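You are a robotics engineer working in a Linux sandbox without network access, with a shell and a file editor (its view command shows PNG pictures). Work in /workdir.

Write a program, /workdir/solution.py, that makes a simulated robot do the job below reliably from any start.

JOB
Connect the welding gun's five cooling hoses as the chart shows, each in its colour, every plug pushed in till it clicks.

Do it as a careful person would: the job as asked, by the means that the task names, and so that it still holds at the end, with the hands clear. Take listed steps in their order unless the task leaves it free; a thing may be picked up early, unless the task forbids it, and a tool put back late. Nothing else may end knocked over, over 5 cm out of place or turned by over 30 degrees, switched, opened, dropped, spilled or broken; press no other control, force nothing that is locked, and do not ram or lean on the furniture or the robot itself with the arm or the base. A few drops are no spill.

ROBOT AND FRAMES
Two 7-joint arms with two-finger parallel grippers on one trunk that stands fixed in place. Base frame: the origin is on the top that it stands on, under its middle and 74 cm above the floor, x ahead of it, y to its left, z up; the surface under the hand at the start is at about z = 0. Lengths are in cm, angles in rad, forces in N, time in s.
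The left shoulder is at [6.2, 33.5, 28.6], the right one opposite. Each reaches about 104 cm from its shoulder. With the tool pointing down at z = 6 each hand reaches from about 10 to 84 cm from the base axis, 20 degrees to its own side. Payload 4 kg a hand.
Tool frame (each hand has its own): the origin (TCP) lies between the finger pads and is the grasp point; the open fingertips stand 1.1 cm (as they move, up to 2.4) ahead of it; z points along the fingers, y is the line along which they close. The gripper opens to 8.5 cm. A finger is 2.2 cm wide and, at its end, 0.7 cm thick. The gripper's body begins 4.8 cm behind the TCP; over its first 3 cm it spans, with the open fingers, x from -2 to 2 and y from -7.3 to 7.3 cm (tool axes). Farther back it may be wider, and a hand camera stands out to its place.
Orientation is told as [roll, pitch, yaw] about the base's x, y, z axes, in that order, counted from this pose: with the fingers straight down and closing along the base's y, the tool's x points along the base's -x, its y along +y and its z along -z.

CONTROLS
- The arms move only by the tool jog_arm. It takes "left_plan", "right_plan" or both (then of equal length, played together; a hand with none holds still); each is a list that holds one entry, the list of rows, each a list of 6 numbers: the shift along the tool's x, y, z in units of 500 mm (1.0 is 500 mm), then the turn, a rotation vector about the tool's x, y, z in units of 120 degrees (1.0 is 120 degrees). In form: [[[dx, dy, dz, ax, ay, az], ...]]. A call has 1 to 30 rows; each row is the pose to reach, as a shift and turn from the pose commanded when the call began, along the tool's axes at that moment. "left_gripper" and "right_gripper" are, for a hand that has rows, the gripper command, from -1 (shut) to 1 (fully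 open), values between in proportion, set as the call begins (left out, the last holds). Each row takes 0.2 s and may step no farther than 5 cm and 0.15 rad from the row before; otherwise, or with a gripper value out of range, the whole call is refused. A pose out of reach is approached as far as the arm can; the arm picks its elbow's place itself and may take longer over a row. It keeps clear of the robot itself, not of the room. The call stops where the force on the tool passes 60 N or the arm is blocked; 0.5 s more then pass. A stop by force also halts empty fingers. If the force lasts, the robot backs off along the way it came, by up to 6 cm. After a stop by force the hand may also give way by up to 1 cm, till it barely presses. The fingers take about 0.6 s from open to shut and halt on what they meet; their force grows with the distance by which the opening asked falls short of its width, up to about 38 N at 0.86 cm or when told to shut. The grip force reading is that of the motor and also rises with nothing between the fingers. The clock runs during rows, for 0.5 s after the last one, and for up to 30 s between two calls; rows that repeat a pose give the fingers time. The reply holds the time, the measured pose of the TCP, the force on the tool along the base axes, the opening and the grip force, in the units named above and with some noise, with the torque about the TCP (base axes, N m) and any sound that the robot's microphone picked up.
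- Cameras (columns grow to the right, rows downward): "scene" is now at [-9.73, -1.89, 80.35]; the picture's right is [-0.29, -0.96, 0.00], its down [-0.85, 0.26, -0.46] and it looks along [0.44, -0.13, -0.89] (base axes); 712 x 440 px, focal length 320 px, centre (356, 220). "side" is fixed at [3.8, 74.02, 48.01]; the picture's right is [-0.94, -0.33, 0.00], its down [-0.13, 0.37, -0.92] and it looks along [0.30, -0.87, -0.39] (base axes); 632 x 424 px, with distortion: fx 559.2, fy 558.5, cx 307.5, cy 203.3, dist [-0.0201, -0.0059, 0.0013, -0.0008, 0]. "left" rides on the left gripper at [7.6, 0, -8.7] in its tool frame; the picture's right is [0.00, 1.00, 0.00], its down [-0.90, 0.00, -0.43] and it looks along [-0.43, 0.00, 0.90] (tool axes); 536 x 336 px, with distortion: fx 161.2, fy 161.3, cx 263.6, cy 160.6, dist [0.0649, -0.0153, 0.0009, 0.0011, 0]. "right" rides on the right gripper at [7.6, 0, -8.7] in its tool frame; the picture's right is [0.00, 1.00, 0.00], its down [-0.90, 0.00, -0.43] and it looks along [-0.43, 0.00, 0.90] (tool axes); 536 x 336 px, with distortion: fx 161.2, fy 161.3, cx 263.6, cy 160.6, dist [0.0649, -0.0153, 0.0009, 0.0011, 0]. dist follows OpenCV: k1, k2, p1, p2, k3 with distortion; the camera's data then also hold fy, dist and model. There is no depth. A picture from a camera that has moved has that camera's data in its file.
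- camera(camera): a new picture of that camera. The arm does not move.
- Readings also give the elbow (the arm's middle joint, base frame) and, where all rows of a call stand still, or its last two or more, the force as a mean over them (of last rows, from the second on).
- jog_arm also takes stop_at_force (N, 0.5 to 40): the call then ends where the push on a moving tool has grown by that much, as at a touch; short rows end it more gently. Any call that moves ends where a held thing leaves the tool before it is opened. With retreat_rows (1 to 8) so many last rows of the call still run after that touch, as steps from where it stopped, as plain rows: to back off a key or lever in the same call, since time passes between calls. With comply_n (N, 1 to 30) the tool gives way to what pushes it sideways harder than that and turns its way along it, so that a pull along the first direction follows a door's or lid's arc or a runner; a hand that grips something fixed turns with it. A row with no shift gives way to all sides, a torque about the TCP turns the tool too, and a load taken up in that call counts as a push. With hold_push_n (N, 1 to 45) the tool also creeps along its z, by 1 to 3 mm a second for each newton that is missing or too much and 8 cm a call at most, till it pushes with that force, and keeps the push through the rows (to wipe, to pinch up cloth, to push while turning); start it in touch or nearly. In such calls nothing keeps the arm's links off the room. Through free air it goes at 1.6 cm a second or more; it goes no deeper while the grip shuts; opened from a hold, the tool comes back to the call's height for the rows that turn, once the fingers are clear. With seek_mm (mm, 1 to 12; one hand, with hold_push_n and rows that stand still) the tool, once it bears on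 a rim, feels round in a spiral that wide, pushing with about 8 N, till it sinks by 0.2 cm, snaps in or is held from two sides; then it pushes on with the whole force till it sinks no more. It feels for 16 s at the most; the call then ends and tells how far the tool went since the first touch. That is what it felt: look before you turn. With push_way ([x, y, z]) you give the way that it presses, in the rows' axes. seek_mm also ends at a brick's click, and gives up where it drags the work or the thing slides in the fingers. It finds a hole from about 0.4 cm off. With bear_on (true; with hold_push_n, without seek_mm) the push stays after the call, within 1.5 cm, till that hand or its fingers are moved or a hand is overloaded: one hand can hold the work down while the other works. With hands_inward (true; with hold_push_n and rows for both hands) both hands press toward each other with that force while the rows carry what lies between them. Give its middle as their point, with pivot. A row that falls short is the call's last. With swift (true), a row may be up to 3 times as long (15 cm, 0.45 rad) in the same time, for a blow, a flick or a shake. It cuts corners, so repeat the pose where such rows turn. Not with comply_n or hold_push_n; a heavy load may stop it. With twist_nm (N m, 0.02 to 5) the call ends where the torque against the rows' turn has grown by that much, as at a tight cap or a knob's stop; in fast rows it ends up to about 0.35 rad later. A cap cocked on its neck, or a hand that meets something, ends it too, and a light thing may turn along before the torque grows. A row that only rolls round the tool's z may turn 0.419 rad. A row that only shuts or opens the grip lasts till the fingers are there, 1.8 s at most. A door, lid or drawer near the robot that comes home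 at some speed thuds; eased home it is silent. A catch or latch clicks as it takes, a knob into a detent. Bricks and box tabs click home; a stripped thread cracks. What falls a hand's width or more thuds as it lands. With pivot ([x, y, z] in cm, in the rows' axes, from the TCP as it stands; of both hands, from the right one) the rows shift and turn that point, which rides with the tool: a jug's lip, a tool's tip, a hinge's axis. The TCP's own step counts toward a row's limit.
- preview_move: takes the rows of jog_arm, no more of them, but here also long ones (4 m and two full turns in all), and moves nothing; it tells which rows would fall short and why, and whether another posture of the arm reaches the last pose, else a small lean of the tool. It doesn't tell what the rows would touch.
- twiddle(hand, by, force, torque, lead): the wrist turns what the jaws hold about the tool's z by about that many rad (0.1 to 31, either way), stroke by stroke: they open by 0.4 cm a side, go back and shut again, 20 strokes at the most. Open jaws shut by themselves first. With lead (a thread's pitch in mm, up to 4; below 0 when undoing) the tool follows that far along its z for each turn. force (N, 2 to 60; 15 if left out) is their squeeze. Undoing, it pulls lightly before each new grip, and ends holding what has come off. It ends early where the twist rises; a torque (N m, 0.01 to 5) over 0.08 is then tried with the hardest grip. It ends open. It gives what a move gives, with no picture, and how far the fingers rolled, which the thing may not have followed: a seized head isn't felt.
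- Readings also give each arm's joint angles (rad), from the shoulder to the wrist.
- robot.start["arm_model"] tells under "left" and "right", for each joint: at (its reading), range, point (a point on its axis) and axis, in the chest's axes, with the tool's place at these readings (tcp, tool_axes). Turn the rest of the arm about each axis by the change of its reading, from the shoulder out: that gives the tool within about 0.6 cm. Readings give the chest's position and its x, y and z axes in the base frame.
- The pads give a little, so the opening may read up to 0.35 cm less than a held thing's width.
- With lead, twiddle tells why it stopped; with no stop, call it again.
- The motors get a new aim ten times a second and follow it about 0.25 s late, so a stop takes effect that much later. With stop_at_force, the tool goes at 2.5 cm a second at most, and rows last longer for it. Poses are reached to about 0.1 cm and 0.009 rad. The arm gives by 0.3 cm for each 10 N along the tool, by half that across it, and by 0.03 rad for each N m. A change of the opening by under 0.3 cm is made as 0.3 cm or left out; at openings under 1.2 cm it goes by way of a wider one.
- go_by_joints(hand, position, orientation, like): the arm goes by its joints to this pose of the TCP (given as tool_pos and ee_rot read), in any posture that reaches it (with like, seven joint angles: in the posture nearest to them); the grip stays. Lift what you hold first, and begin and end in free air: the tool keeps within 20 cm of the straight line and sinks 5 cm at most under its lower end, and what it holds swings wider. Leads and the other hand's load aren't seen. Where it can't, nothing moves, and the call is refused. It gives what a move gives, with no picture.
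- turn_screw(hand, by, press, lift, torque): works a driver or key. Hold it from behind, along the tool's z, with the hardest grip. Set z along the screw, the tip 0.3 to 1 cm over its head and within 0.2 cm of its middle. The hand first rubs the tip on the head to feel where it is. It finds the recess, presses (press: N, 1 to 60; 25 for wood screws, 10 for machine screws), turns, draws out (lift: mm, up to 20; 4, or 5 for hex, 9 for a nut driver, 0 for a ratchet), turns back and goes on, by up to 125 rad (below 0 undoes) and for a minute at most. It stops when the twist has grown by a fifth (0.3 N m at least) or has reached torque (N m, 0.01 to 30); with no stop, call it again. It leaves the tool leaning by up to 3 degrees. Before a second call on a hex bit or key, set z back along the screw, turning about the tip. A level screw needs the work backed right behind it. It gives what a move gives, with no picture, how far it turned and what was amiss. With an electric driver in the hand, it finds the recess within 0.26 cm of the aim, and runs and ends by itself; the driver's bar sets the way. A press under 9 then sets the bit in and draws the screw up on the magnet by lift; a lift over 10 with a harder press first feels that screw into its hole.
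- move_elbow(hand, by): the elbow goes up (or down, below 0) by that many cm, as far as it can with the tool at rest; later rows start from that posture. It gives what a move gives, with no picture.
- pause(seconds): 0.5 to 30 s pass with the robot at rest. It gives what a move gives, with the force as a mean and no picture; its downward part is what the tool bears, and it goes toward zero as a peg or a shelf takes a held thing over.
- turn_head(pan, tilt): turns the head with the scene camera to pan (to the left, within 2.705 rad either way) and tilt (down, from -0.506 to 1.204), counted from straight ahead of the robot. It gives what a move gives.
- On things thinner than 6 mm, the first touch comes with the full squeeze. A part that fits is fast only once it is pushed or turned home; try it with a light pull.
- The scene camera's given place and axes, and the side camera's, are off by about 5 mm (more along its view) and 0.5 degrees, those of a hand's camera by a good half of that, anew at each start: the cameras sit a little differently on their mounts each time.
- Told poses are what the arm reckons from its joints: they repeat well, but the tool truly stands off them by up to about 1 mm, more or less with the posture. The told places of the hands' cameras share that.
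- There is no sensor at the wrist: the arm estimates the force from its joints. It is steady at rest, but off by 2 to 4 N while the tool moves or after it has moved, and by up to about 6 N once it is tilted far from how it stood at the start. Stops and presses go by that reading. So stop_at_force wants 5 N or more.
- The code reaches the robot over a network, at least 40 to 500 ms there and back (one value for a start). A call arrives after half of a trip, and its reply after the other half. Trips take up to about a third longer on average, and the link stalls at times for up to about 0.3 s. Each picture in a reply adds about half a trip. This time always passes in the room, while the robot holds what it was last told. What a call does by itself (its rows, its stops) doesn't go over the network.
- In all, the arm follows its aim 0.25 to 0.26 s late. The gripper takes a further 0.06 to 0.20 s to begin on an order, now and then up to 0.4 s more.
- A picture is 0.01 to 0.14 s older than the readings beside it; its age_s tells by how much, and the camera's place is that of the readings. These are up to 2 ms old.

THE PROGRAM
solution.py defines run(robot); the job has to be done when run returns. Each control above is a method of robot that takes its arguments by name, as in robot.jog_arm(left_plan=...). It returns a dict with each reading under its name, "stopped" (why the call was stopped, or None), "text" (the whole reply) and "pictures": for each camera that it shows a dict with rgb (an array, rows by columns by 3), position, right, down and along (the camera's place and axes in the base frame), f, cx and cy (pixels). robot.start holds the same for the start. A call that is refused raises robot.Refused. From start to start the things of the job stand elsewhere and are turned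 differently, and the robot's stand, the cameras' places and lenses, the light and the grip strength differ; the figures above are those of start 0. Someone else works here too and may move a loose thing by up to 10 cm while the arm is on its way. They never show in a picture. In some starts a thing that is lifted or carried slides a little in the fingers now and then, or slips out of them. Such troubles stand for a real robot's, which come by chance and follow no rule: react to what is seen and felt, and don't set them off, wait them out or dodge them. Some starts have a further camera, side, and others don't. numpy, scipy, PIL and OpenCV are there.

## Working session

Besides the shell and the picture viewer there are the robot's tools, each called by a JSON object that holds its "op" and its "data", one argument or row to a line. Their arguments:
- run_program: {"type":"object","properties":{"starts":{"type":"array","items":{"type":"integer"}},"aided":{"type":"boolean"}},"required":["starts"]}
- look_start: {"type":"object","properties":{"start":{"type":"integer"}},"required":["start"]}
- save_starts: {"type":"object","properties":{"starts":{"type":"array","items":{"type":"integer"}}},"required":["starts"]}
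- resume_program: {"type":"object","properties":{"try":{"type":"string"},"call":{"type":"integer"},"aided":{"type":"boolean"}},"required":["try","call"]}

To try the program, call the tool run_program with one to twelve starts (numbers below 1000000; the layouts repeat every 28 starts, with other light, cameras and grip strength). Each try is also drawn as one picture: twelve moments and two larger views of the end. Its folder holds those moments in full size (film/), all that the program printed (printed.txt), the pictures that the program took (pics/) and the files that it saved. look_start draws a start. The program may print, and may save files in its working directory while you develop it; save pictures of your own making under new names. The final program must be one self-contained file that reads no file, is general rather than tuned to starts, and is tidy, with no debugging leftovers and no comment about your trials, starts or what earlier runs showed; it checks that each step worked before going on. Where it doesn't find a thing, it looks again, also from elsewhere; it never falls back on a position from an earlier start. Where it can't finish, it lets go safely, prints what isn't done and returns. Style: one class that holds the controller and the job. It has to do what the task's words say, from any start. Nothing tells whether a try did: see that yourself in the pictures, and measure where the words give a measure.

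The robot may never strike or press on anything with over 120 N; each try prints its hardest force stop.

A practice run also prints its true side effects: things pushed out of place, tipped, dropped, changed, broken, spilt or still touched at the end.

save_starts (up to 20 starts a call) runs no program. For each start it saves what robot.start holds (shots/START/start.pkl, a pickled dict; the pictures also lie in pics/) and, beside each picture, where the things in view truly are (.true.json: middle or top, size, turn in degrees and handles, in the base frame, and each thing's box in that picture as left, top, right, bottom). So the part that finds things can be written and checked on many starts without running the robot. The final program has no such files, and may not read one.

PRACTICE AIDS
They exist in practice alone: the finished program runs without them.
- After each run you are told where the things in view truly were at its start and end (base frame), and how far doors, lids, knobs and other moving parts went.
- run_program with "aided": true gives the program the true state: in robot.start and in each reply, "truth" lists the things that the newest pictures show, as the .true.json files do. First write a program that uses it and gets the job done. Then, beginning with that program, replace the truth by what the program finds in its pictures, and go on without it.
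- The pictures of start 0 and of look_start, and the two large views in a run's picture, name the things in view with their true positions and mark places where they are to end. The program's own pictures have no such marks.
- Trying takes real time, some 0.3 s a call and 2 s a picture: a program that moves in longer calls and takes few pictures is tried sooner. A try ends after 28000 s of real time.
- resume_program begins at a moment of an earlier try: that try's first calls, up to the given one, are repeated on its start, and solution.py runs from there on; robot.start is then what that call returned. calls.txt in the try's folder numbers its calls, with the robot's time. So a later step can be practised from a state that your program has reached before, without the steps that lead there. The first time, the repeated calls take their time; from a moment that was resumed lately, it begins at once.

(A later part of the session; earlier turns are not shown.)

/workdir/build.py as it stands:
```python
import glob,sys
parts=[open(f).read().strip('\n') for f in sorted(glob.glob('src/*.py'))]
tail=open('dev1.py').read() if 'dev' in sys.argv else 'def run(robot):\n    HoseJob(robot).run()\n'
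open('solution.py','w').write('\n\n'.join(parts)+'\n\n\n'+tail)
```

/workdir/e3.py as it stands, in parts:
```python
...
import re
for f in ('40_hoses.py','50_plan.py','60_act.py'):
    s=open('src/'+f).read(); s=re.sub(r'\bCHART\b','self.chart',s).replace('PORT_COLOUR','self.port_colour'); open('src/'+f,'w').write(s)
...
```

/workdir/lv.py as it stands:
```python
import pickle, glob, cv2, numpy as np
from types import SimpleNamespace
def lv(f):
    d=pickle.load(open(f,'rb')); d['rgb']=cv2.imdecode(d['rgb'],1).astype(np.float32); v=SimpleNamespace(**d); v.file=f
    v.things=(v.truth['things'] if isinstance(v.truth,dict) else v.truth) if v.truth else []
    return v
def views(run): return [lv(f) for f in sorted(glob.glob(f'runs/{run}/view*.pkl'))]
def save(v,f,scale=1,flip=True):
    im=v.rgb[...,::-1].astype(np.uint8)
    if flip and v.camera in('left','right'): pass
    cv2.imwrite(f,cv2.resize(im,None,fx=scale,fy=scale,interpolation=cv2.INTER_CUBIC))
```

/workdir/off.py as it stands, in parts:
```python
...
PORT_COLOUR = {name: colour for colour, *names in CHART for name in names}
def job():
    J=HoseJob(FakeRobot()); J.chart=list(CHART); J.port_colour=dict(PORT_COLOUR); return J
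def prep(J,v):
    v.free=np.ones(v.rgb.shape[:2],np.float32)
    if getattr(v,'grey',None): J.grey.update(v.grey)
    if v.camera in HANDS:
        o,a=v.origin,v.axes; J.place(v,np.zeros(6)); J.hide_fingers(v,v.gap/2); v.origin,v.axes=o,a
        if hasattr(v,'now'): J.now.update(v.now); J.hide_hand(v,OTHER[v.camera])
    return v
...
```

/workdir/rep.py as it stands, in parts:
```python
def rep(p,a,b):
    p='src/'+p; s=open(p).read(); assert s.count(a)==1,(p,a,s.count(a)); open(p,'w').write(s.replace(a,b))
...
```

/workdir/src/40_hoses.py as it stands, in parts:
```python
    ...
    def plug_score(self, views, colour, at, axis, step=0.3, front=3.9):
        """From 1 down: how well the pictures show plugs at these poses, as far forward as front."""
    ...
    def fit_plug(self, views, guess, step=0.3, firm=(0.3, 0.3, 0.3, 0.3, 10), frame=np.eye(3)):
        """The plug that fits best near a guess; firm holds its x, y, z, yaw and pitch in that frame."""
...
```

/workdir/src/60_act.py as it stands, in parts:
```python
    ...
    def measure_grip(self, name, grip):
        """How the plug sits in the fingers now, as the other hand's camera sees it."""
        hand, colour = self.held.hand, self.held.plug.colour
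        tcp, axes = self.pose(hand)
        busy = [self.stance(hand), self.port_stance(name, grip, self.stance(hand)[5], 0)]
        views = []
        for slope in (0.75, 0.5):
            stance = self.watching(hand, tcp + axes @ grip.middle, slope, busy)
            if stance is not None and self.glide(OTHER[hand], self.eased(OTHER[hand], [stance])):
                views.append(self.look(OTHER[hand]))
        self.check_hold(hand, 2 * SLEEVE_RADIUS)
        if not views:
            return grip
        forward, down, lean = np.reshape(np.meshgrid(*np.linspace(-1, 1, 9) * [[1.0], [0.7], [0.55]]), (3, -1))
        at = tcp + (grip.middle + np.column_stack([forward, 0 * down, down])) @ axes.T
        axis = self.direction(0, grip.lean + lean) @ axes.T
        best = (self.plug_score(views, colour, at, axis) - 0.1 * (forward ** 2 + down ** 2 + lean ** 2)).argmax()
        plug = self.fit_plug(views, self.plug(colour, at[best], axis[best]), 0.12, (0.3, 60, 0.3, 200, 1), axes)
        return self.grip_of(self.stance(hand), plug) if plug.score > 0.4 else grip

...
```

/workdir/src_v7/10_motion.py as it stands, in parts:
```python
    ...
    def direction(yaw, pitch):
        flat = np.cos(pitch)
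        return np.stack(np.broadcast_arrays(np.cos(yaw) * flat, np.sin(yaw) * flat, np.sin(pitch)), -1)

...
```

{"op": "run_program", "data": {
  "starts": [168,169,170,171,172,173,174,175,176,177,178,179],
  "aided": true
}}

```text
start 168: the program ran to its end; ended at 116 s after 53 calls; force stops 0; side effects: none; picture: runs/028_start168/film.png
truly, at the start (base frame, cm): blue cooling hose middle [26.1, -4.2, 0.4]; blue hose plug middle [27.2, 19.7, 0.8], turned 176.0 degrees; blue hose plug middle [26.2, -28.1, 0.8], turned 2.0 degrees; blue cooling hose middle [39.5, -11.6, 0.4]; blue hose plug middle [44.0, 11.9, 0.8], turned 170.0 degrees; blue hose plug middle [36.3, -35.3, 0.8], turned -9.0 degrees; yellow cooling hose middle [43.4, -12.9, 0.6]; yellow hose plug middle [40.9, 4.3, 0.9], turned 25.0 degrees; yellow hose plug middle [45.2, -30.2, 0.8], turned -174.0 degrees; red cooling hose middle [20.1, -9.0, 0.4]; red hose plug middle [14.7, 19.9, 0.8], turned 14.0 degrees; red hose plug middle [24.5, -38.1, 0.8], turned 11.0 degrees; red cooling hose middle [33.0, -6.3, 0.4]; red hose plug middle [32.4, 23.1, 0.8], turned 4.0 degrees; red hose plug middle [32.5, -35.7, 0.8], turned 1.0 degrees
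truly, at the end (base frame, cm): blue cooling hose middle [26.1, -4.2, 0.4]; blue hose plug middle [27.2, 19.7, 0.8], turned 176.0 degrees; blue hose plug middle [26.2, -28.1, 0.8], turned 2.0 degrees; blue cooling hose middle [39.5, -11.6, 0.4]; blue hose plug middle [44.0, 11.9, 0.8], turned 170.0 degrees; blue hose plug middle [36.3, -35.3, 0.8], turned -9.0 degrees; yellow cooling hose middle [43.4, -12.9, 0.6]; yellow hose plug middle [40.9, 4.3, 0.9], turned 25.0 degrees; yellow hose plug middle [45.2, -30.2, 0.8], turned -174.0 degrees; red cooling hose middle [20.1, -9.0, 0.4]; red hose plug middle [14.7, 19.9, 0.8], turned 14.0 degrees; red hose plug middle [24.5, -38.1, 0.8], turned 11.0 degrees; red cooling hose middle [33.0, -6.3, 0.4]; red hose plug middle [32.4, 23.1, 0.8], turned 4.0 degrees; red hose plug middle [32.5, -35.7, 0.8], turned 1.0 degrees; wiper caddy middle [41.5, 39.0, 3.0], turned -90.0 degrees
Not done: F-G, D-J, B-K, C-E, A-H

start 169: the program ran to its end; ended at 120 s after 55 calls; force stops 0; side effects: none; picture: runs/028_start169/film.png
truly, at the start (base frame, cm): blue cooling hose middle [30.4, -25.7, 0.4]; blue hose plug middle [26.0, -2.4, 0.8], turned -172.0 degrees; blue hose plug middle [39.6, -47.5, 0.8], turned 29.0 degrees; blue cooling hose middle [38.3, -28.8, 0.7]; blue hose plug middle [28.9, -6.8, 0.8], turned -155.0 degrees; blue hose plug middle [46.1, -51.4, 0.8], turned 14.0 degrees; yellow cooling hose middle [45.4, -12.5, 0.5]; yellow hose plug middle [44.0, 4.9, 0.8], turned 174.0 degrees; yellow hose plug middle [46.4, -29.8, 0.8], turned 176.0 degrees; red cooling hose middle [25.5, -16.7, 0.4]; red hose plug middle [22.9, 12.6, 0.8], turned 8.0 degrees; red hose plug middle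 [27.0, -46.0, 0.8], turned 4.0 degrees; red cooling hose middle [36.9, -17.3, 0.6]; red hose plug middle [41.0, 11.7, 0.8], turned -5.0 degrees; red hose plug middle [29.0, -45.5, 0.9], turned 97.0 degrees
truly, at the end (base frame, cm): blue cooling hose middle [30.4, -25.7, 0.4]; blue hose plug middle [26.0, -2.4, 0.8], turned -172.0 degrees; blue hose plug middle [39.6, -47.5, 0.8], turned 29.0 degrees; blue cooling hose middle [38.3, -28.8, 0.7]; blue hose plug middle [28.9, -6.8, 0.8], turned -155.0 degrees; blue hose plug middle [46.1, -51.4, 0.8], turned 14.0 degrees; yellow cooling hose middle [45.4, -12.5, 0.5]; yellow hose plug middle [44.0, 4.9, 0.8], turned 174.0 degrees; yellow hose plug middle [46.4, -29.8, 0.8], turned 176.0 degrees; red cooling hose middle [25.5, -16.7, 0.4]; red hose plug middle [22.9, 12.6, 0.8], turned 8.0 degrees; red hose plug middle [27.0, -46.0, 0.8], turned 4.0 degrees; red cooling hose middle [36.9, -17.3, 0.6]; red hose plug middle [41.0, 11.7, 0.8], turned -5.0 degrees; red hose plug middle [29.0, -45.5, 0.9], turned 97.0 degrees; wiper caddy middle [41.5, 34.0, 3.0], turned -90.0 degrees
Not done: F-G, D-J, B-K, C-E, A-H

start 170: the program ran to its end; ended at 124 s after 53 calls; force stops 0; side effects: none; picture: runs/028_start170/film.png
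truly, at the start (base frame, cm): blue cooling hose middle [20.2, -25.9, 0.7]; blue hose plug middle [27.1, -3.1, 1.5], turned 159.0 degrees; blue hose plug middle [16.3, -49.4, 0.8], turned -8.0 degrees; blue cooling hose middle [39.2, -19.6, 0.4]; blue hose plug middle [38.7, 4.3, 0.8], turned -177.0 degrees; blue hose plug middle [40.9, -43.5, 0.8], turned 3.0 degrees; yellow cooling hose middle [37.4, -19.1, 1.0]; yellow hose plug middle [32.1, -2.6, 0.8], turned -160.0 degrees; yellow hose plug middle [39.5, -36.2, 0.9], turned 8.0 degrees; red cooling hose middle [25.6, -22.0, 0.4]; red hose plug middle [19.0, 6.5, 0.8], turned 15.0 degrees; red hose plug middle [30.8, -51.0, 0.8], turned 12.0 degrees; red cooling hose middle [31.7, -22.2, 0.4]; red hose plug middle [26.1, 6.7, 0.8], turned 12.0 degrees; red hose plug middle [36.6, -51.3, 0.8], turned 11.0 degrees
truly, at the end (base frame, cm): blue cooling hose middle [20.2, -25.9, 0.7]; blue hose plug middle [27.1, -3.1, 1.5], turned 159.0 degrees; blue hose plug middle [16.3, -49.4, 0.8], turned -8.0 degrees; blue cooling hose middle [39.2, -19.6, 0.4]; blue hose plug middle [38.7, 4.3, 0.8], turned -177.0 degrees; blue hose plug middle [40.9, -43.5, 0.8], turned 3.0 degrees; yellow cooling hose middle [37.4, -19.1, 1.0]; yellow hose plug middle [32.1, -2.6, 0.8], turned -160.0 degrees; yellow hose plug middle [39.5, -36.2, 0.9], turned 8.0 degrees; red cooling hose middle [25.6, -22.0, 0.4]; red hose plug middle [19.0, 6.5, 0.8], turned 15.0 degrees; red hose plug middle [30.8, -51.0, 0.8], turned 12.0 degrees; red cooling hose middle [31.7, -22.2, 0.4]; red hose plug middle [26.1, 6.7, 0.8], turned 12.0 degrees; red hose plug middle [36.6, -51.3, 0.8], turned 11.0 degrees; wiper caddy middle [36.5, 29.0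, 3.0], turned -90.0 degrees
Not done: F-G, D-J, B-K, C-E, A-H

start 171: the program ran to its end; ended at 114 s after 49 calls; force stops 0; side effects: none; picture: runs/028_start171/film.png
truly, at the start (base frame, cm): blue cooling hose middle [25.6, -15.6, 0.4]; blue hose plug middle [28.6, 8.2, 0.8], turned 172.0 degrees; blue hose plug middle [23.7, -39.4, 0.8], turned -3.0 degrees; blue cooling hose middle [36.9, -0.5, 0.4]; blue hose plug middle [38.6, 23.3, 0.8], turned 174.0 degrees; blue hose plug middle [36.3, -24.4, 0.8], turned 1.0 degrees; yellow cooling hose middle [42.8, -4.3, 0.5]; yellow hose plug middle [43.3, 13.1, 0.8], turned 167.0 degrees; yellow hose plug middle [41.8, -21.7, 0.8], turned 169.0 degrees; red cooling hose middle [22.3, -1.0, 0.4]; red hose plug middle [20.7, 28.3, 0.8], turned 6.0 degrees; red hose plug middle [22.9, -30.4, 0.8], turned 3.0 degrees; red cooling hose middle [34.2, -6.9, 0.4]; red hose plug middle [32.2, 22.4, 0.8], turned 7.0 degrees; red hose plug middle [35.3, -36.3, 0.8], turned 4.0 degrees
truly, at the end (base frame, cm): blue cooling hose middle [25.6, -15.6, 0.4]; blue hose plug middle [28.6, 8.2, 0.8], turned 172.0 degrees; blue hose plug middle [23.7, -39.4, 0.8], turned -3.0 degrees; blue cooling hose middle [36.9, -0.5, 0.4]; blue hose plug middle [38.6, 23.3, 0.8], turned 174.0 degrees; blue hose plug middle [36.3, -24.4, 0.8], turned 1.0 degrees; yellow cooling hose middle [42.8, -4.3, 0.5]; yellow hose plug middle [43.3, 13.1, 0.8], turned 167.0 degrees; yellow hose plug middle [41.8, -21.7, 0.8], turned 169.0 degrees; red cooling hose middle [22.3, -1.0, 0.4]; red hose plug middle [20.7, 28.3, 0.8], turned 6.0 degrees; red hose plug middle [22.9, -30.4, 0.8], turned 3.0 degrees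; red cooling hose middle [34.2, -6.9, 0.4]; red hose plug middle [32.2, 22.4, 0.8], turned 7.0 degrees; red hose plug middle [35.3, -36.3, 0.8], turned 4.0 degrees; wiper caddy middle [41.5, 44.0, 3.0], turned -90.0 degrees
Not done: F-G, D-J, B-K, C-E, A-H

start 172: the program ran to its end; ended at 105 s after 51 calls; force stops 0; side effects: none; picture: runs/028_start172/film.png
truly, at the start (base frame, cm): blue cooling hose middle [27.0, -16.0, 0.4]; blue hose plug middle [27.9, 7.9, 0.8], turned 177.0 degrees; blue hose plug middle [27.2, -39.9, 0.8], turned 2.0 degrees; blue cooling hose middle [34.7, -7.8, 0.4]; blue hose plug middle [36.1, 16.1, 0.8], turned 178.0 degrees; blue hose plug middle [34.3, -31.7, 0.8], turned 0.0 degrees; yellow cooling hose middle [39.0, -3.3, 0.9]; yellow hose plug middle [31.9, 12.6, 0.8], turned 24.0 degrees; yellow hose plug middle [47.3, -18.6, 0.8], turned -152.0 degrees; red cooling hose middle [21.8, -11.5, 0.4]; red hose plug middle [18.8, 17.7, 0.8], turned 9.0 degrees; red hose plug middle [23.8, -40.9, 0.8], turned 6.0 degrees; red cooling hose middle [41.6, -14.2, 0.4]; red hose plug middle [44.4, 15.1, 0.8], turned -7.0 degrees; red hose plug middle [38.5, -43.5, 0.8], turned -5.0 degrees; wiper caddy middle [41.5, 34.0, 3.0], turned -90.0 degrees
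truly, at the end (base frame, cm): blue cooling hose middle [27.0, -16.0, 0.4]; blue hose plug middle [27.9, 7.9, 0.8], turned 177.0 degrees; blue hose plug middle [27.2, -39.9, 0.8], turned 2.0 degrees; blue cooling hose middle [34.7, -7.8, 0.4]; blue hose plug middle [36.1, 16.1, 0.8], turned 178.0 degrees; blue hose plug middle [34.3, -31.7, 0.8], turned 0.0 degrees; yellow cooling hose middle [39.0, -3.3, 0.9]; yellow hose plug middle [31.9, 12.6, 0.8], turned 24.0 degrees; yellow hose plug middle [47.3, -18.6, 0.8], turned -152.0 degrees; red cooling hose middle [21.8, -11.5, 0.4]; red hose plug middle [18.8, 17.7, 0.8], turned 9.0 degrees; red hose plug middle [23.8, -40.9, 0.8], turned 6.0 degrees; red cooling hose middle [41.6, -14.2, 0.4]; red hose plug middle [44.4, 15.1, 0.8], turned -7.0 degrees; red hose plug middle [38.5, -43.5, 0.8], turned -5.0 degrees; wiper caddy middle [41.5, 34.0, 3.0], turned -90.0 degrees
Not done: F-G, D-J, B-K, C-E, A-H

start 173: the program ran to its end; ended at 139 s after 53 calls; force stops 0; side effects: none; picture: runs/028_start173/film.png
truly, at the start (base frame, cm): blue cooling hose middle [17.9, -15.1, 0.6]; blue hose plug middle [19.0, 8.7, 0.9], turned -2.0 degrees; blue hose plug middle [19.5, -38.9, 0.9], turned -173.0 degrees; blue cooling hose middle [36.4, -25.6, 0.4]; blue hose plug middle [35.6, -1.7, 0.8], turned -179.0 degrees; blue hose plug middle [38.2, -49.4, 0.8], turned 6.0 degrees; yellow cooling hose middle [27.5, -8.0, 0.5]; yellow hose plug middle [27.4, 9.4, 0.8], turned -179.0 degrees; yellow hose plug middle [25.4, -25.2, 0.8], turned -8.0 degrees; red cooling hose middle [17.7, -11.8, 0.6]; red hose plug middle [16.5, 17.5, 0.9], turned 89.0 degrees; red hose plug middle [17.0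, -41.1, 0.8], turned 170.0 degrees; red cooling hose middle [30.1, -17.7, 0.4]; red hose plug middle [33.4, 11.6, 0.8], turned -6.0 degrees; red hose plug middle [25.6, -46.7, 0.8], turned -8.0 degrees
truly, at the end (base frame, cm): blue cooling hose middle [17.9, -15.1, 0.6]; blue hose plug middle [19.0, 8.7, 0.9], turned -2.0 degrees; blue hose plug middle [19.5, -38.9, 0.9], turned -173.0 degrees; blue cooling hose middle [36.4, -25.6, 0.4]; blue hose plug middle [35.6, -1.7, 0.8], turned -179.0 degrees; blue hose plug middle [38.2, -49.4, 0.8], turned 6.0 degrees; yellow cooling hose middle [27.5, -8.0, 0.5]; yellow hose plug middle [27.4, 9.4, 0.8], turned -179.0 degrees; yellow hose plug middle [25.4, -25.2, 0.8], turned -8.0 degrees; red cooling hose middle [17.7, -11.8, 0.6]; red hose plug middle [16.5, 17.5, 0.9], turned 89.0 degrees; red hose plug middle [17.0, -41.1, 0.8], turned 170.0 degrees; red cooling hose middle [30.1, -17.7, 0.4]; red hose plug middle [33.4, 11.6, 0.8], turned -6.0 degrees; red hose plug middle [25.6, -46.7, 0.8], turned -8.0 degrees; wiper caddy middle [31.5, 34.0, 3.0], turned -90.0 degrees
Not done: F-G, D-J, B-K, C-E, A-H

start 174: the program ran to its end; ended at 94 s after 49 calls; force stops 0; side effects: none; picture: runs/028_start174/film.png
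truly, at the start (base frame, cm): blue cooling hose middle [23.2, -1.0, 0.7]; blue hose plug middle [27.6, 22.5, 0.8], turned 165.0 degrees; blue hose plug middle [20.1, -24.5, 0.8], turned -10.0 degrees; blue cooling hose middle [35.8, -6.9, 0.4]; blue hose plug middle [34.3, 17.0, 0.8], turned -178.0 degrees; blue hose plug middle [38.4, -30.7, 0.8], turned 8.0 degrees; yellow cooling hose middle [41.4, 6.6, 0.5]; yellow hose plug middle [38.7, 23.8, 0.8], turned 178.0 degrees; yellow hose plug middle [43.5, -10.7, 0.8], turned 180.0 degrees; red cooling hose middle [21.6, -3.2, 1.1]; red hose plug middle [20.0, 26.1, 0.8], turned 7.0 degrees; red hose plug middle [22.9, -32.4, 0.8], turned 173.0 degrees; red cooling hose middle [31.7, -2.7, 0.4]; red hose plug middle [31.6, 26.7, 0.8], turned 4.0 degrees; red hose plug middle [30.7, -32.1, 0.8], turned 0.0 degrees; wiper caddy middle [41.5, 44.0, 3.0], turned -90.0 degrees
truly, at the end (base frame, cm): blue cooling hose middle [23.2, -1.0, 0.7]; blue hose plug middle [27.6, 22.5, 0.8], turned 165.0 degrees; blue hose plug middle [20.1, -24.5, 0.8], turned -10.0 degrees; blue cooling hose middle [35.8, -6.9, 0.4]; blue hose plug middle [34.3, 17.0, 0.8], turned -178.0 degrees; blue hose plug middle [38.4, -30.7, 0.8], turned 8.0 degrees; yellow cooling hose middle [41.4, 6.6, 0.5]; yellow hose plug middle [38.7, 23.8, 0.8], turned 178.0 degrees; yellow hose plug middle [43.5, -10.7, 0.8], turned 180.0 degrees; red cooling hose middle [21.6, -3.2, 1.1]; red hose plug middle [20.0, 26.1, 0.8], turned 7.0 degrees; red hose plug middle [22.9, -32.4, 0.8], turned 173.0 degrees; red cooling hose middle [31.7, -2.7, 0.4]; red hose plug middle [31.6, 26.7, 0.8], turned 4.0 degrees; red hose plug middle [30.7, -32.1,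 0.8], turned 0.0 degrees; wiper caddy middle [41.5, 44.0, 3.0], turned -90.0 degrees
Not done: F-G, D-J, B-K, C-E, A-H

start 175: the program ran to its end; ended at 123 s after 54 calls; force stops 0; side effects: none; picture: runs/028_start175/film.png
truly, at the start (base frame, cm): blue cooling hose middle [16.2, -27.9, 0.7]; blue hose plug middle [3.8, -7.9, 0.8], turned -141.0 degrees; blue hose plug middle [23.1, -50.6, 0.8], turned 7.0 degrees; blue cooling hose middle [39.5, -16.5, 0.4]; blue hose plug middle [39.5, 7.5, 0.8], turned 179.0 degrees; blue hose plug middle [40.6, -40.3, 0.8], turned 5.0 degrees; yellow cooling hose middle [36.1, -14.5, 0.5]; yellow hose plug middle [35.2, 2.9, 0.8], turned 172.0 degrees; yellow hose plug middle [36.3, -31.9, 0.8], turned 174.0 degrees; red cooling hose middle [14.2, -22.5, 0.4]; red hose plug middle [14.2, 6.9, 0.8], turned -1.0 degrees; red hose plug middle [14.1, -52.0, 0.8], turned 0.0 degrees; red cooling hose middle [30.8, -26.2, 0.4]; red hose plug middle [24.5, 2.6, 0.8], turned 15.0 degrees; red hose plug middle [36.0, -55.1, 0.8], turned 12.0 degrees
truly, at the end (base frame, cm): blue cooling hose middle [16.2, -27.9, 0.7]; blue hose plug middle [3.8, -7.9, 0.8], turned -141.0 degrees; blue hose plug middle [23.1, -50.6, 0.8], turned 7.0 degrees; blue cooling hose middle [39.5, -16.5, 0.4]; blue hose plug middle [39.5, 7.5, 0.8], turned 179.0 degrees; blue hose plug middle [40.6, -40.3, 0.8], turned 5.0 degrees; yellow cooling hose middle [36.1, -14.5, 0.5]; yellow hose plug middle [35.2, 2.9, 0.8], turned 172.0 degrees; yellow hose plug middle [36.3, -31.9, 0.8], turned 174.0 degrees; red cooling hose middle [14.2, -22.5, 0.4]; red hose plug middle [14.2, 6.9, 0.8], turned -1.0 degrees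; red hose plug middle [14.1, -52.0, 0.8], turned 0.0 degrees; red cooling hose middle [30.8, -26.2, 0.4]; red hose plug middle [24.5, 2.6, 0.8], turned 15.0 degrees; red hose plug middle [36.0, -55.1, 0.8], turned 12.0 degrees; wiper caddy middle [36.5, 24.0, 3.0], turned -90.0 degrees
Not done: F-G, D-J, B-K, C-E, A-H

start 176: the program ran to its end; ended at 103 s after 50 calls; force stops 0; side effects: none; picture: runs/028_start176/film.png
truly, at the start (base frame, cm): blue cooling hose middle [26.5, -20.4, 0.4]; blue hose plug middle [26.5, 3.5, 0.8], turned 179.0 degrees; blue hose plug middle [27.5, -44.3, 0.8], turned 4.0 degrees; blue cooling hose middle [44.8, -38.3, 0.4]; blue hose plug middle [46.5, -14.5, 0.8], turned -165.0 degrees; blue hose plug middle [44.2, -62.3, 0.8], turned -3.0 degrees; yellow cooling hose middle [47.2, -28.0, 0.9]; yellow hose plug middle [43.9, -11.0, 0.9], turned 18.0 degrees; yellow hose plug middle [48.4, -45.4, 0.8], turned 178.0 degrees; red cooling hose middle [23.8, -33.3, 0.4]; red hose plug middle [22.2, -4.0, 0.8], turned 6.0 degrees; red hose plug middle [24.4, -62.7, 0.8], turned 3.0 degrees; red cooling hose middle [45.1, -31.4, 1.2]; red hose plug middle [45.3, -2.2, 0.9], turned 11.0 degrees; red hose plug middle [40.0, -60.2, 0.8], turned 161.0 degrees; wiper caddy middle [41.5, 19.0, 3.0], turned -90.0 degrees
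truly, at the end (base frame, cm): blue cooling hose middle [26.5, -20.4, 0.4]; blue hose plug middle [26.5, 3.5, 0.8], turned 179.0 degrees; blue hose plug middle [27.5, -44.3, 0.8], turned 4.0 degrees; blue cooling hose middle [44.8, -38.3, 0.4]; blue hose plug middle [46.5, -14.5, 0.8], turned -165.0 degrees; blue hose plug middle [44.2, -62.3, 0.8], turned -3.0 degrees; yellow cooling hose middle [47.2, -28.0, 0.9]; yellow hose plug middle [43.9, -11.0, 0.9], turned 18.0 degrees; yellow hose plug middle [48.4, -45.4, 0.8], turned 178.0 degrees; red cooling hose middle [23.8, -33.3, 0.4]; red hose plug middle [22.2, -4.0, 0.8], turned 6.0 degrees; red hose plug middle [24.4, -62.7, 0.8], turned 3.0 degrees; red cooling hose middle [45.1, -31.4, 1.2]; red hose plug middle [45.3, -2.2, 0.9], turned 11.0 degrees; red hose plug middle [40.0, -60.2, 0.8], turned 161.0 degrees; caddy end panel middle [41.0, 42.5, 4.5], turned -90.0 degrees
Not done: F-G, D-J, B-K, C-E, A-H

start 177: the program ran to its end; ended at 116 s after 54 calls; force stops 0; side effects: none; picture: runs/028_start177/film.png
truly, at the start (base frame, cm): blue cooling hose middle [31.6, -1.7, 0.7]; blue hose plug middle [37.1, 21.6, 0.8], turned 173.0 degrees; blue hose plug middle [23.4, -24.1, 0.8], turned -29.0 degrees; blue cooling hose middle [37.6, -10.5, 1.0]; blue hose plug middle [31.9, 12.4, 0.9], turned -160.0 degrees; blue hose plug middle [35.9, -33.8, 0.8], turned -14.0 degrees; yellow cooling hose middle [41.4, -3.6, 0.5]; yellow hose plug middle [42.2, 13.8, 0.8], turned -5.0 degrees; yellow hose plug middle [40.3, -21.0, 0.8], turned 179.0 degrees; red cooling hose middle [27.5, -20.0, 0.9]; red hose plug middle [19.7, 8.4, 0.8], turned 20.0 degrees; red hose plug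 middle [34.1, -48.6, 0.9], turned 171.0 degrees; red cooling hose middle [31.9, -7.0, 0.6]; red hose plug middle [29.4, 21.7, 0.8], turned 8.0 degrees; red hose plug middle [26.3, -35.2, 0.9], turned 87.0 degrees
truly, at the end (base frame, cm): blue cooling hose middle [31.6, -1.7, 0.7]; blue hose plug middle [37.1, 21.6, 0.8], turned 173.0 degrees; blue hose plug middle [23.4, -24.1, 0.8], turned -29.0 degrees; blue cooling hose middle [37.6, -10.5, 1.0]; blue hose plug middle [31.9, 12.4, 0.9], turned -160.0 degrees; blue hose plug middle [35.9, -33.8, 0.8], turned -14.0 degrees; yellow cooling hose middle [41.4, -3.6, 0.5]; yellow hose plug middle [42.2, 13.8, 0.8], turned -5.0 degrees; yellow hose plug middle [40.3, -21.0, 0.8], turned 179.0 degrees; red cooling hose middle [27.5, -20.0, 0.9]; red hose plug middle [19.7, 8.4, 0.8], turned 20.0 degrees; red hose plug middle [34.1, -48.6, 0.9], turned 171.0 degrees; red cooling hose middle [31.9, -7.0, 0.6]; red hose plug middle [29.4, 21.7, 0.8], turned 8.0 degrees; red hose plug middle [26.3, -35.2, 0.9], turned 87.0 degrees; wiper caddy middle [41.5, 39.0, 3.0], turned -90.0 degrees
Not done: F-G, D-J, B-K, C-E, A-H

start 178: the program ran to its end; ended at 115 s after 53 calls; force stops 0; side effects: none; picture: runs/028_start178/film.png
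truly, at the start (base frame, cm): blue cooling hose middle [19.1, -13.0, 0.4]; blue hose plug middle [18.5, 10.9, 0.8], turned -175.0 degrees; blue hose plug middle [20.1, -36.9, 0.8], turned 1.0 degrees; blue cooling hose middle [25.8, -14.1, 0.4]; blue hose plug middle [24.9, 9.8, 0.8], turned -179.0 degrees; blue hose plug middle [27.7, -37.9, 0.8], turned 7.0 degrees; yellow cooling hose middle [37.0, -11.7, 0.5]; yellow hose plug middle [36.8, 5.7, 0.8], turned 169.0 degrees; yellow hose plug middle [36.7, -29.1, 0.8], turned 172.0 degrees; red cooling hose middle [14.8, -15.8, 0.4]; red hose plug middle [10.8, 13.4, 0.8], turned 8.0 degrees; red hose plug middle [18.2, -45.0, 0.8], turned 8.0 degrees; red cooling hose middle [31.9, -10.9, 0.4]; red hose plug middle [30.7, 18.4, 0.8], turned 5.0 degrees; red hose plug middle [32.0, -40.4, 0.8], turned 2.0 degrees
truly, at the end (base frame, cm): blue cooling hose middle [19.1, -13.0, 0.4]; blue hose plug middle [18.5, 10.9, 0.8], turned -175.0 degrees; blue hose plug middle [20.1, -36.9, 0.8], turned 1.0 degrees; blue cooling hose middle [25.8, -14.1, 0.4]; blue hose plug middle [24.9, 9.8, 0.8], turned -179.0 degrees; blue hose plug middle [27.7, -37.9, 0.8], turned 7.0 degrees; yellow cooling hose middle [37.0, -11.7, 0.5]; yellow hose plug middle [36.8, 5.7, 0.8], turned 169.0 degrees; yellow hose plug middle [36.7, -29.1, 0.8], turned 172.0 degrees; red cooling hose middle [14.8, -15.8, 0.4]; red hose plug middle [10.8, 13.4, 0.8], turned 8.0 degrees; red hose plug middle [18.2, -45.0, 0.8], turned 8.0 degrees; red cooling hose middle [31.9, -10.9, 0.4]; red hose plug middle [30.7, 18.4, 0.8], turned 5.0 degrees; red hose plug middle [32.0, -40.4, 0.8], turned 2.0 degrees; wiper caddy middle [31.5, 34.0,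 3.0], turned -90.0 degrees
Not done: F-G, D-J, B-K, C-E, A-H

start 179: the program ran to its end; ended at 98 s after 51 calls; force stops 0; side effects: none; picture: runs/028_start179/film.png
truly, at the start (base frame, cm): blue cooling hose middle [22.3, -9.3, 0.4]; blue hose plug middle [21.6, 14.6, 0.8], turned -180.0 degrees; blue hose plug middle [24.1, -33.1, 0.8], turned 6.0 degrees; blue cooling hose middle [34.9, -25.0, 0.4]; blue hose plug middle [39.2, -1.5, 0.8], turned -4.0 degrees; blue hose plug middle [30.2, -48.5, 0.8], turned -13.0 degrees; yellow cooling hose middle [42.6, -3.3, 0.5]; yellow hose plug middle [41.9, 14.0, 0.8], turned 5.0 degrees; yellow hose plug middle [41.5, -20.6, 0.8], turned 174.0 degrees; red cooling hose middle [16.1, -23.0, 0.4]; red hose plug middle [14.4, 6.4, 0.8], turned 6.0 degrees; red cooling hose middle [26.8, -13.2, 0.4]; red hose plug middle [27.4, 16.2, 0.8], turned 2.0 degrees; red hose plug middle [25.3, -42.5, 0.8], turned -1.0 degrees
truly, at the end (base frame, cm): blue cooling hose middle [22.3, -9.3, 0.4]; blue hose plug middle [21.6, 14.6, 0.8], turned -180.0 degrees; blue hose plug middle [24.1, -33.1, 0.8], turned 6.0 degrees; blue cooling hose middle [34.9, -25.0, 0.4]; blue hose plug middle [39.2, -1.5, 0.8], turned -4.0 degrees; blue hose plug middle [30.2, -48.5, 0.8], turned -13.0 degrees; yellow cooling hose middle [42.6, -3.3, 0.5]; yellow hose plug middle [41.9, 14.0, 0.8], turned 5.0 degrees; yellow hose plug middle [41.5, -20.6, 0.8], turned 174.0 degrees; red cooling hose middle [16.1, -23.0, 0.4]; red hose plug middle [14.4, 6.4, 0.8], turned 6.0 degrees; red hose plug middle [16.8, -52.4, 0.8], turned 3.0 degrees; red cooling hose middle [26.8, -13.2, 0.4]; red hose plug middle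 [27.4, 16.2, 0.8], turned 2.0 degrees; red hose plug middle [25.3, -42.5, 0.8], turned -1.0 degrees; wiper caddy middle [36.5, 34.0, 3.0], turned -90.0 degrees
Not done: F-G, D-J, B-K, C-E, A-H
```

```bash
cd /workdir; for d in runs/028_*; do echo "${d: -3} $(grep -E '^BLOCKS' $d/log.txt | head -1 | cut -c8-40) | $(grep -E '^FITGUN' $d/log.txt | cut -d'[' -f1,3 | cut -c8-) | $(grep -E '^CHART' $d/log.txt | cut -c7- | tr '\n' ';') $(grep '^==' $d/log.txt | grep -o '![A-Za-z0-9.]*' | tr '\n' ' ')"; done
```

```text
168 [49.5 13.5 -0. ] 0.9411738 | True rms 0.62 [48.48 13.42  0.03]  | rAH rBK bCE bDJ yFG; 
169 [48.5   9.    0.01] 0.94552153 | True rms 0.51 [48.59  8.59  0.02]  | rAH rBK bCE bDJ yFG; 
170 [43.5   3.25 -0.  ] 0.9485583 | True rms 0.34 [43.49  3.47 -0.02]  | rAH rBK bCE bDJ yFG; 
171 [48.5  18.25  0.02] 0.9520736 | True rms 0.38 [48.5  18.52  0.05]  | rAH rBK bCE bDJ yFG; 
172 [50.    8.5  -0.01] 0.931787 | True rms 0.44 [48.42  8.57  0.04]  | rAH rBK bCE bDJ yFG; 
173 [39.75  8.25  0.01] 0.9508074 | True rms 0.72 [38.52  8.41 -0.06]  | rAH rBK bCE bDJ yFG; 
174 [48.25 19.25 -0.  ] 0.93413687 | True rms 0.57 [48.43 18.57  0.14]  | rAH rBK bCE bDJ yFG; 
175 [43.   -1.5   0.01] 0.91854924 | True rms 0.40 [43.5  -1.53 -0.11]  | rAH rBK bCE bDJ yFG; 
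176 [49.25 -7.25 -0.  ] 0.92858493 | True rms 0.50 [48.44 -6.5   0.  ]  | rAH rBK bCE bDJ yFG; !1.7 
177 [49.75 14.25  0.01] 0.9477476 | True rms 0.44 [48.51 13.55 -0.02]  | rAH rBK bCE bDJ yFG; 
178 [39.25  9.    0.01] 0.95611745 | True rms 0.48 [38.54  8.56  0.01]  | rAH rBK bCE bDJ yFG; 
179 [42.5  8.  -0. ] 0.9295101 | True rms 0.52 [43.51  8.55 -0.02]  | rAH rBK bCE bDJ yFG; 
```

```bash
cd /workdir && grep -B13 -A3 "^push [EF] True False" runs/027_start140/log.txt | sed 's/ q \[[^]]*\]//' | cut -c1-190; grep -A22 "PLAN regripE" runs/027_start140/log.txt | sed 's/ q \[[^]]*\]//' | cut -c1-190; grep -c "True False" runs/02[0-3]*/log.txt | grep -v ":0"
```

```text
  265.2 l n=4 st [43.13, -10.52, 5.56, -0.0, 0.29, 0.0] F [0.7, 1.6, 0.0] gap 1.59 
  266.3 l n=2 st [44.61, -10.49, 5.62, -0.01, 0.28, 0.0] F [0.6, 0.8, -0.2] gap 1.59 
  267.3 l n=1 st [44.69, -10.58, 5.6, 0.0, 0.28, 0.0] F [-0.3, 1.3, -1.6] gap 1.59 
  269.1 l n=5 st [45.81, -10.55, 5.54, 0.0, 0.28, 0.0] F [-5.8, 2.4, 0.5] gap 1.59 
  270.7 l n=4 st [45.91, -10.56, 5.46, 0.0, 0.27, 0.01] F [-17.8, 3.7, 4.3] gap 1.59 
  271.9 l n=2 st [45.92, -10.57, 5.45, 0.0, 0.27, 0.0] F [-22.9, 6.1, 1.5] gap 1.59 
  273.0 l n=2 st [45.94, -10.57, 5.45, 0.0, 0.27, 0.01] F [-28.4, 5.1, -0.4] gap 1.59 
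  274.2 l n=2 st [46.07, -10.57, 5.42, -0.0, 0.28, -0.0] F [-31.3, 2.8, -1.4] gap 1.59 
  275.4 l n=2 st [46.5, -10.58, 5.45, 0.0, 0.28, 0.0] F [-31.3, 2.6, -0.2] gap 1.59 
  276.6 l n=2 st [47.44, -10.55, 5.68, 0.0, 0.29, 0.0] F [-22.5, 3.0, 1.4] gap 1.56 
  277.8 l n=2 st [47.44, -10.55, 5.7, 0.0, 0.28, 0.0] F [-26.7, 1.8, 1.6] gap 1.56 
  279.4 l n=4 st [47.44, -10.54, 5.71, -0.0, 0.27, 0.0] F [-12.8, -5.3, -4.0] gap 1.56 
  280.5 l n=2 st [47.42, -10.53, 5.7, -0.0, 0.27, -0.0] F [-6.4, -2.9, -4.6] gap 1.56 
push F True False
  282.5 l n=2 st [47.42, -10.54, 5.71, -0.0, 0.27, -0.0] F [0.9, 1.0, 2.1] gap 2.44 
  284.5 l n=6 st [46.67, -10.25, 17.44, 0.0, 0.28, -0.0] F [-0.2, 2.0, -0.5] gap 2.44 
  288.5 r n=16 st [34.97, -40.76, 21.97, -0.5, -0.03, -0.01] F [0.1, 0.9, 0.0] gap 2.44 
--
  873.2 r n=4 st [43.22, -5.54, 5.56, 0.0, 0.3, 0.0] F [0.1, 0.5, -1.2] gap 1.59 
  874.5 r n=3 st [44.87, -5.53, 5.64, -0.01, 0.3, -0.01] F [0.1, 0.5, -0.4] gap 1.59 
  875.5 r n=1 st [44.89, -5.5, 5.67, 0.0, 0.31, 0.0] F [1.2, -0.3, -1.6] gap 1.59 
  877.3 r n=5 st [46.36, -5.53, 5.65, 0.0, 0.31, 0.0] F [0.1, 1.3, 0.5] gap 1.59 
  878.9 r n=4 st [47.32, -5.49, 5.7, 0.0, 0.3, 0.0] F [-2.0, -0.8, -1.1] gap 1.59 
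  880.1 r n=2 st [47.51, -5.5, 5.66, 0.0, 0.3, 0.0] F [-5.3, 0.7, -0.5] gap 1.59 
  881.3 r n=2 st [47.53, -5.5, 5.64, -0.0, 0.3, -0.01] F [-11.1, -1.9, 0.1] gap 1.59 
  882.6 r n=2 st [47.54, -5.5, 5.66, 0.0, 0.3, 0.0] F [-17.6, -1.8, 2.9] gap 1.59 
  883.8 r n=2 st [47.54, -5.5, 5.65, 0.01, 0.3, 0.0] F [-23.8, -2.2, 1.5] gap 1.59 
  885.0 r n=2 st [47.54, -5.5, 5.66, 0.0, 0.3, 0.0] F [-30.2, -1.8, 3.1] gap 1.59 
  886.2 r n=2 st [47.54, -5.5, 5.65, 0.01, 0.29, -0.0] F [-35.9, -1.2, 1.9] gap 1.59 
  888.0 r n=5 st [47.54, -5.5, 5.66, 0.0, 0.3, 0.0] F [-12.3, 3.8, -8.1] gap 1.59 
  889.1 r n=2 st [47.53, -5.5, 5.67, 0.0, 0.29, 0.0] F [-5.4, 0.9, -5.4] gap 1.59 
push E True False
  891.0 r n=2 st [47.52, -5.5, 5.66, 0.0, 0.29, 0.0] F [-0.4, -1.0, -0.9] gap 2.44 
  892.9 r n=6 st [46.31, -5.6, 17.41, 0.0, 0.31, 0.0] F [-0.2, 0.2, -1.1] gap 2.44 
  896.5 l n=14 st [35.07, 32.03, 22.06, 0.5, -0.04, 0.03] F [-1.0, -0.7, 0.3] gap 2.44 
PLAN regripE right [-25.16 -40.21   0.88] [-1.41  0.26 -0.35] cost 7.5 2.4 1.6 ('spot', array([-15.48, -46.7 ,   0.95]), array([-1.86,  0.3 ,  0.  ]))
  834.9 l n=16 st [35.02, 32.04, 21.83, 0.5, -0.05, 0.03] F [-0.3, -0.7, 1.4] gap 2.44 
  837.6 r n=10 st [25.53, -24.27, 8.18, -1.41, 0.26, -0.36] F [0.1, -1.7, -1.4] gap 2.44 
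aim view 133 moved [ 0.    0.02 -0.02] err [0.17 0.14 0.  ] cost 7.7
  841.9 r n=4 st [24.12, -26.16, 2.64, -1.42, 0.21, -0.34] F [0.4, -0.2, 1.1] gap 2.44 {'stop_at_force': 15}
  843.5 r n=3 st [23.37, -26.73, 0.89, -1.42, 0.21, -0.35] F [0.8, -0.4, -0.8] gap 2.44 {'stop_at_force': 8}
  845.0 r n=2 st [23.36, -26.72, 0.89, -1.42, 0.21, -0.35] F [-0.2, 1.1, -1.0] gap 1.56 
  846.2 r n=2 st [24.14, -26.07, 3.21, -1.42, 0.21, -0.35] F [0.1, -0.5, -1.9] gap 1.56 
regrip from [ 0.83 -1.42  0.21 -0.35] 2.4 spot [-15.5  -46.69   0.92] [-1.87  0.3   0.  ]
  849.8 r n=14 st [33.07, -33.16, 2.84, -1.86, 0.3, 0.0] F [-0.1, -1.1, -0.8] gap 1.56 
  851.4 r n=3 st [33.13, -33.29, 0.99, -1.87, 0.3, 0.0] F [-0.6, 0.8, 1.5] gap 1.56 {'stop_at_force': 8}
  852.9 r n=2 st [33.14, -33.28, 0.92, -1.88, 0.3, 0.0] F [-1.0, 0.3, -0.5] gap 2.4 
  854.0 r n=1 st [33.13, -33.07, 0.42, -1.87, 0.31, 0.0] F [-0.9, 1.0, -0.7] gap 2.4 {'stop_at_force': 8}
  855.6 r n=2 st [33.15, -33.04, 0.44, -1.86, 0.3, 0.0] F [-1.0, 0.8, -0.9] gap 1.59 
  857.0 r n=2 st [33.36, -32.36, 2.8, -1.86, 0.31, 0.0] F [-0.9, -0.4, -1.2] gap 1.59 
regripped [-15.45 -46.56   0.42] [-1.87  0.31  0.  ]
  860.4 r n=13 st [30.04, -21.31, 12.03, -0.84, 0.31, 0.0] F [0.8, 0.3, -0.1] gap 1.59 
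  863.9 r n=13 st [39.11, -5.54, 12.0, -0.0, 0.31, 0.0] F [0.3, -0.8, -0.7] gap 1.59 
  867.4 l n=7 st [35.32, 10.2, 14.8, -0.0, 0.31, -0.11] F [1.4, -0.1, 0.2] gap 2.44 
  870.8 l n=7 st [31.59, 5.11, 12.15, -0.0, -0.01, -0.6] F [-3.0, 0.0, 2.7] gap 2.44 
grip view 134 prior [0.26 2.09] 0.305 seen [0.26 2.09] 0.305 true [-1.41  1.64] 0.304 tip y 0.06 SAME
  873.2 r n=4 st [43.22, -5.54, 5.56, 0.0, 0.3, 0.0] F [0.1, 0.5, -1.2] gap 1.59 
  874.5 r n=3 st [44.87, -5.53, 5.64, -0.01, 0.3, -0.01] F [0.1, 0.5, -0.4] gap 1.59 
runs/023_start94/log.txt:3
```

```bash
cd /workdir && grep -c "^grip view" runs/01[6-9]*/log.txt runs/02[0-7]*/log.txt | awk -F: '{s+=$2} END{print s" grips"}'; for f in runs/01[6-9]*/log.txt runs/02[0-7]*/log.txt; do grep -E "^(grip view|push|TROUBLE)" $f | grep -A2 SAME | cut -c1-130 | sed "s|^|${f:5:12} |"; done; grep -E "^(PLAN|grip view|push|TROUBLE)" runs/023_start94/log.txt | grep -B2 -A2 "True False" | cut -c1-140
```

```text
224 grips
016_start60/ grip view 135 prior [0.36 2.15] 0.297 seen [0.36 2.15] 0.297 true [-2.12  1.45] 0.251 tip y -0.14 SAME
016_start60/ push E True False
016_start60/ grip view 169 prior [0.3  2.32] 0.304 seen [0.54 2.64] 0.146 true [1.02 2.79] -1.849 tip y 1.42 
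016_start66/ grip view 22 prior [0.29 1.84] 0.144 seen [0.29 1.84] 0.144 true [0.27 1.92] 0.054 tip y 0.00 SAME
016_start66/ push D True True
016_start66/ grip view 36 prior [0.36 2.  ] 0.299 seen [0.34 2.19] 0.223 true [0.39 2.16] 0.239 tip y -0.05 
023_start66/ grip view 61 prior [0.24 1.84] 0.150 seen [0.24 1.84] 0.150 true [0.35 1.94] 0.110 tip y -0.00 SAME
023_start66/ push D False False
023_start66/ push D False False
023_start94/ grip view 241 prior [0.34 1.91] 0.143 seen [0.34 1.91] 0.143 true [-0.74  1.01] 0.585 tip y 0.00 SAME
023_start94/ push H True False
023_start94/ grip view 255 prior [0.28 1.86] 0.307 seen [0.16 2.11] 0.158 true [0.28 2.03] 0.158 tip y -0.16 
027_start140 grip view 134 prior [0.26 2.09] 0.305 seen [0.26 2.09] 0.305 true [-1.41  1.64] 0.304 tip y 0.06 SAME
027_start140 push E True False
027_start140 grip view 178 prior [0.04 1.82] 0.152 seen [-0.17  2.25] -0.115 true [0.42 2.39] -2.036 tip y 1.40 
PLAN connectG left [-34.3  -27.5    0.39] [-2.92  0.27  0.  ] cost 3.3 2.4 1.6 
grip view 81 prior [0.29 2.18] 0.299 seen [0.24 2.22] 0.324 true [0.39 2.21] 0.274 tip y 0.03 
push G True False
PLAN connectG right [ -2.24 -30.     8.61] [0.   0.15 0.  ] cost 2.2 2.4 1.6 
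grip view 94 prior [0.32 1.85] 0.150 seen [0.5  1.84] 0.107 true [0.48 1.91] 0.147 tip y -0.08 
--
grip view 164 prior [0.18 1.87] 0.155 seen [0.21 1.75] 0.064 true [0.34 1.8 ] 0.113 tip y 0.13 
push C False False
push C True False
PLAN connectC right [-2.12 -8.6   3.93] [0.  0.3 0. ] cost 0.4 2.4 1.6 
grip view 177 prior [0.31 1.9 ] 0.296 seen [0.3  1.78] 0.270 true [0.3  1.92] 0.300 tip y 0.14 
--
PLAN regripH right [-23.74 -44.9    1.09] [-1.44 -0.33 -0.5 ] cost 14.3 2.05 1.6 ('spot', array([ -5.88, -48.54,   1.22]), array([-1.59, -0.
grip view 241 prior [0.34 1.91] 0.143 seen [0.34 1.91] 0.143 true [-0.74  1.01] 0.585 tip y 0.00 SAME
push H True False
PLAN connectH left [ -5.83 -38.81   4.03] [-0.72  0.12  0.  ] cost 6.0 2.4 1.6 
grip view 255 prior [0.28 1.86] 0.307 seen [0.16 2.11] 0.158 true [0.28 2.03] 0.158 tip y -0.16 
```

```bash
cd /workdir && cat > t_gr.py <<'E'
from off import *
import re,os
def cases():
    for d in ['runs/016_start60','runs/016_start66']+sorted(glob.glob('runs/02[0-37]_*')):
        if not os.path.exists(d+'/log.txt'): continue
        for l in open(d+'/log.txt'):
            if l.startswith('PLAN'): port=l.split()[1][-1]
            if l.startswith('grip view'):
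                x=[float(t) for t in re.findall(r'-?\d+\.?\d*',l)]
                yield d,port,int(x[0]),np.array(x[1:4]),np.array(x[4:7]),np.array(x[7:10]),'SAME' in l
def search(J,views,colour,tcp,axes,grip,wide):
    if wide: forward, down, lean = np.reshape(np.meshgrid(np.linspace(-2.5,1.25,16),np.linspace(-1.05,0.7,11),np.linspace(-0.55,0.55,9)), (3, -1))
    else: forward, down, lean = np.reshape(np.meshgrid(*np.linspace(-1, 1, 9) * [[1.0], [0.7], [0.55]]), (3, -1))
    at = tcp + (grip.middle + np.column_stack([forward, 0 * down, down])) @ axes.T
    axis = J.direction(0, grip.lean + lean) @ axes.T
    pen=0.1 * (forward ** 2 + down ** 2 + lean ** 2)
    if wide: pen=0.3*np.tanh(pen/0.3)
    best = (J.plug_score(views, colour, at, axis) - pen).argmax()
    plug = J.fit_plug(views, J.plug(colour, at[best], axis[best]), 0.12, (0.3, 60, 0.3, 200, 1), axes)
    m,a=(plug.at-tcp)@axes,plug.axis@axes
    return np.array([m[0],m[2],np.arctan2(a[2],a[0]),plug.score])
n=0; S=[]
for d,port,k,prior,seen,true,same in cases():
    J=job(); own=lv(f'{d}/view{k:03d}.pkl'); V=[]
    for j in(1,2):
        f=f'{d}/view{k+j:03d}.pkl'
        if os.path.exists(f):
            v=lv(f)
            if v.camera!=own.camera and v.tag==own.tag: V.append(prep(J,v))
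    if not V: print(d,k,'no views'); continue
    J.gun=own.gun; g=SimpleNamespace(middle=np.array([prior[0],0,prior[1]]),lean=prior[2])
    a,b=(search(J,V,PORT_COLOUR[port],own.tcp,own.tool,g,w) for w in(0,1)); n+=1; S.append(b[3])
    if same or np.abs(a-b).max()>0.05 or b[3]<0.55: print(d[5:],port,k,len(V),'true',true,'old',a,'new',b)
print(n,np.percentile(S,[0,5,25,50]))
E
time python t_gr.py
```

```text
016_start60 E 135 2 true [-2.12  1.45  0.25] old [ 1.01  1.63 -0.11  0.08] new [-2.17  1.5   0.29  0.9 ]
016_start66 D 22 2 true [0.27 1.92 0.05] old [ 0.21  2.31 -0.05  0.33] new [ 0.21  2.31 -0.05  0.33]
023_start66 D 61 2 true [0.35 1.94 0.11] old [ 0.31  2.24 -0.03  0.38] new [ 0.31  2.24 -0.03  0.38]
023_start94 D 108 2 true [0.39 1.95 0.11] old [0.32 1.86 0.07 0.41] new [0.32 1.86 0.07 0.41]
023_start94 H 241 2 true [-0.74  1.01  0.58] old [-0.08  1.68  0.15 -0.3 ] new [-0.08  1.68  0.15 -0.3 ]
027_start140 E 134 2 true [-1.41  1.64  0.3 ] old [ 0.56  1.4  -0.17  0.1 ] new [-1.46  1.66  0.29  0.87]
109 [-0.3   0.6   0.78  0.87]
real	0m27.873s
user	0m26.558s
sys	0m1.680s
```

```bash
cd /workdir && python - <<'E'
from rep import *
rep('60_act.py','''        forward, down, lean = np.reshape(np.meshgrid(*np.linspace(-1, 1, 9) * [[1.0], [0.7], [0.55]]), (3, -1))
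''','''        forward, down, lean = np.reshape(np.meshgrid(
            np.linspace(-2.5, 1.25, 16), np.linspace(-1.05, 0.7, 11), np.linspace(-0.55, 0.55, 9)), (3, -1))
''')
rep('60_act.py','''        best = (self.plug_score(views, colour, at, axis) - 0.1 * (forward ** 2 + down ** 2 + lean ** 2)).argmax()
''','''        unlikely = 0.3 * np.tanh((forward ** 2 + down ** 2 + lean ** 2) / 3)
        best = (self.plug_score(views, colour, at, axis) - unlikely).argmax()
''')
E
python build.py && awk 'length>120{print FILENAME": "FNR": "length}' solution.py; python -c "import solution"; tail -22 solution.py; rm -rf src_v7; cp -r src src_v7; cp solution.py final_v7.py
cat > verdict.py <<'E'
import re,sys
P={"A":(0,4.5,'red'),"B":(-4.3,4.5,'red'),"C":(-8.6,4.5,'blue'),"D":(-12.9,4.5,'blue'),"E":(-19,6,'blue'),"F":(-24,6,'yellow'),"G":(-30,9.2,'yellow'),"H":(-34.3,9.2,'red'),"J":(-39.3,3.6,'blue'),"K":(-43.6,3.6,'red')}
E
ls runs/025_start122
```

```text
            if plan:
                self.attempt(plan)
            elif not self.missing():
                return
            idle = 0 if plan else idle + 1
            self.survey(again=not plan)

    def run(self):
        try:
            self.work()
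        except (Trouble, self.robot.Refused) as trouble:
            print(f"Stopped: {trouble}.")
            if self.held:
                self.let_go(self.held.hand)
        for hand in sorted(HANDS, key=lambda hand: -SIDE[hand] * self.stance(hand)[1]):
            self.park(hand, 32)
        missing = self.missing() if self.chart else ["all five hoses"]
        print("Not done: " + ", ".join(missing) if missing else "All five hoses are connected and have clicked.")


def run(robot):
    HoseJob(robot).run()
calls.txt
film
film.png
pics
printed.txt
solution.py
```

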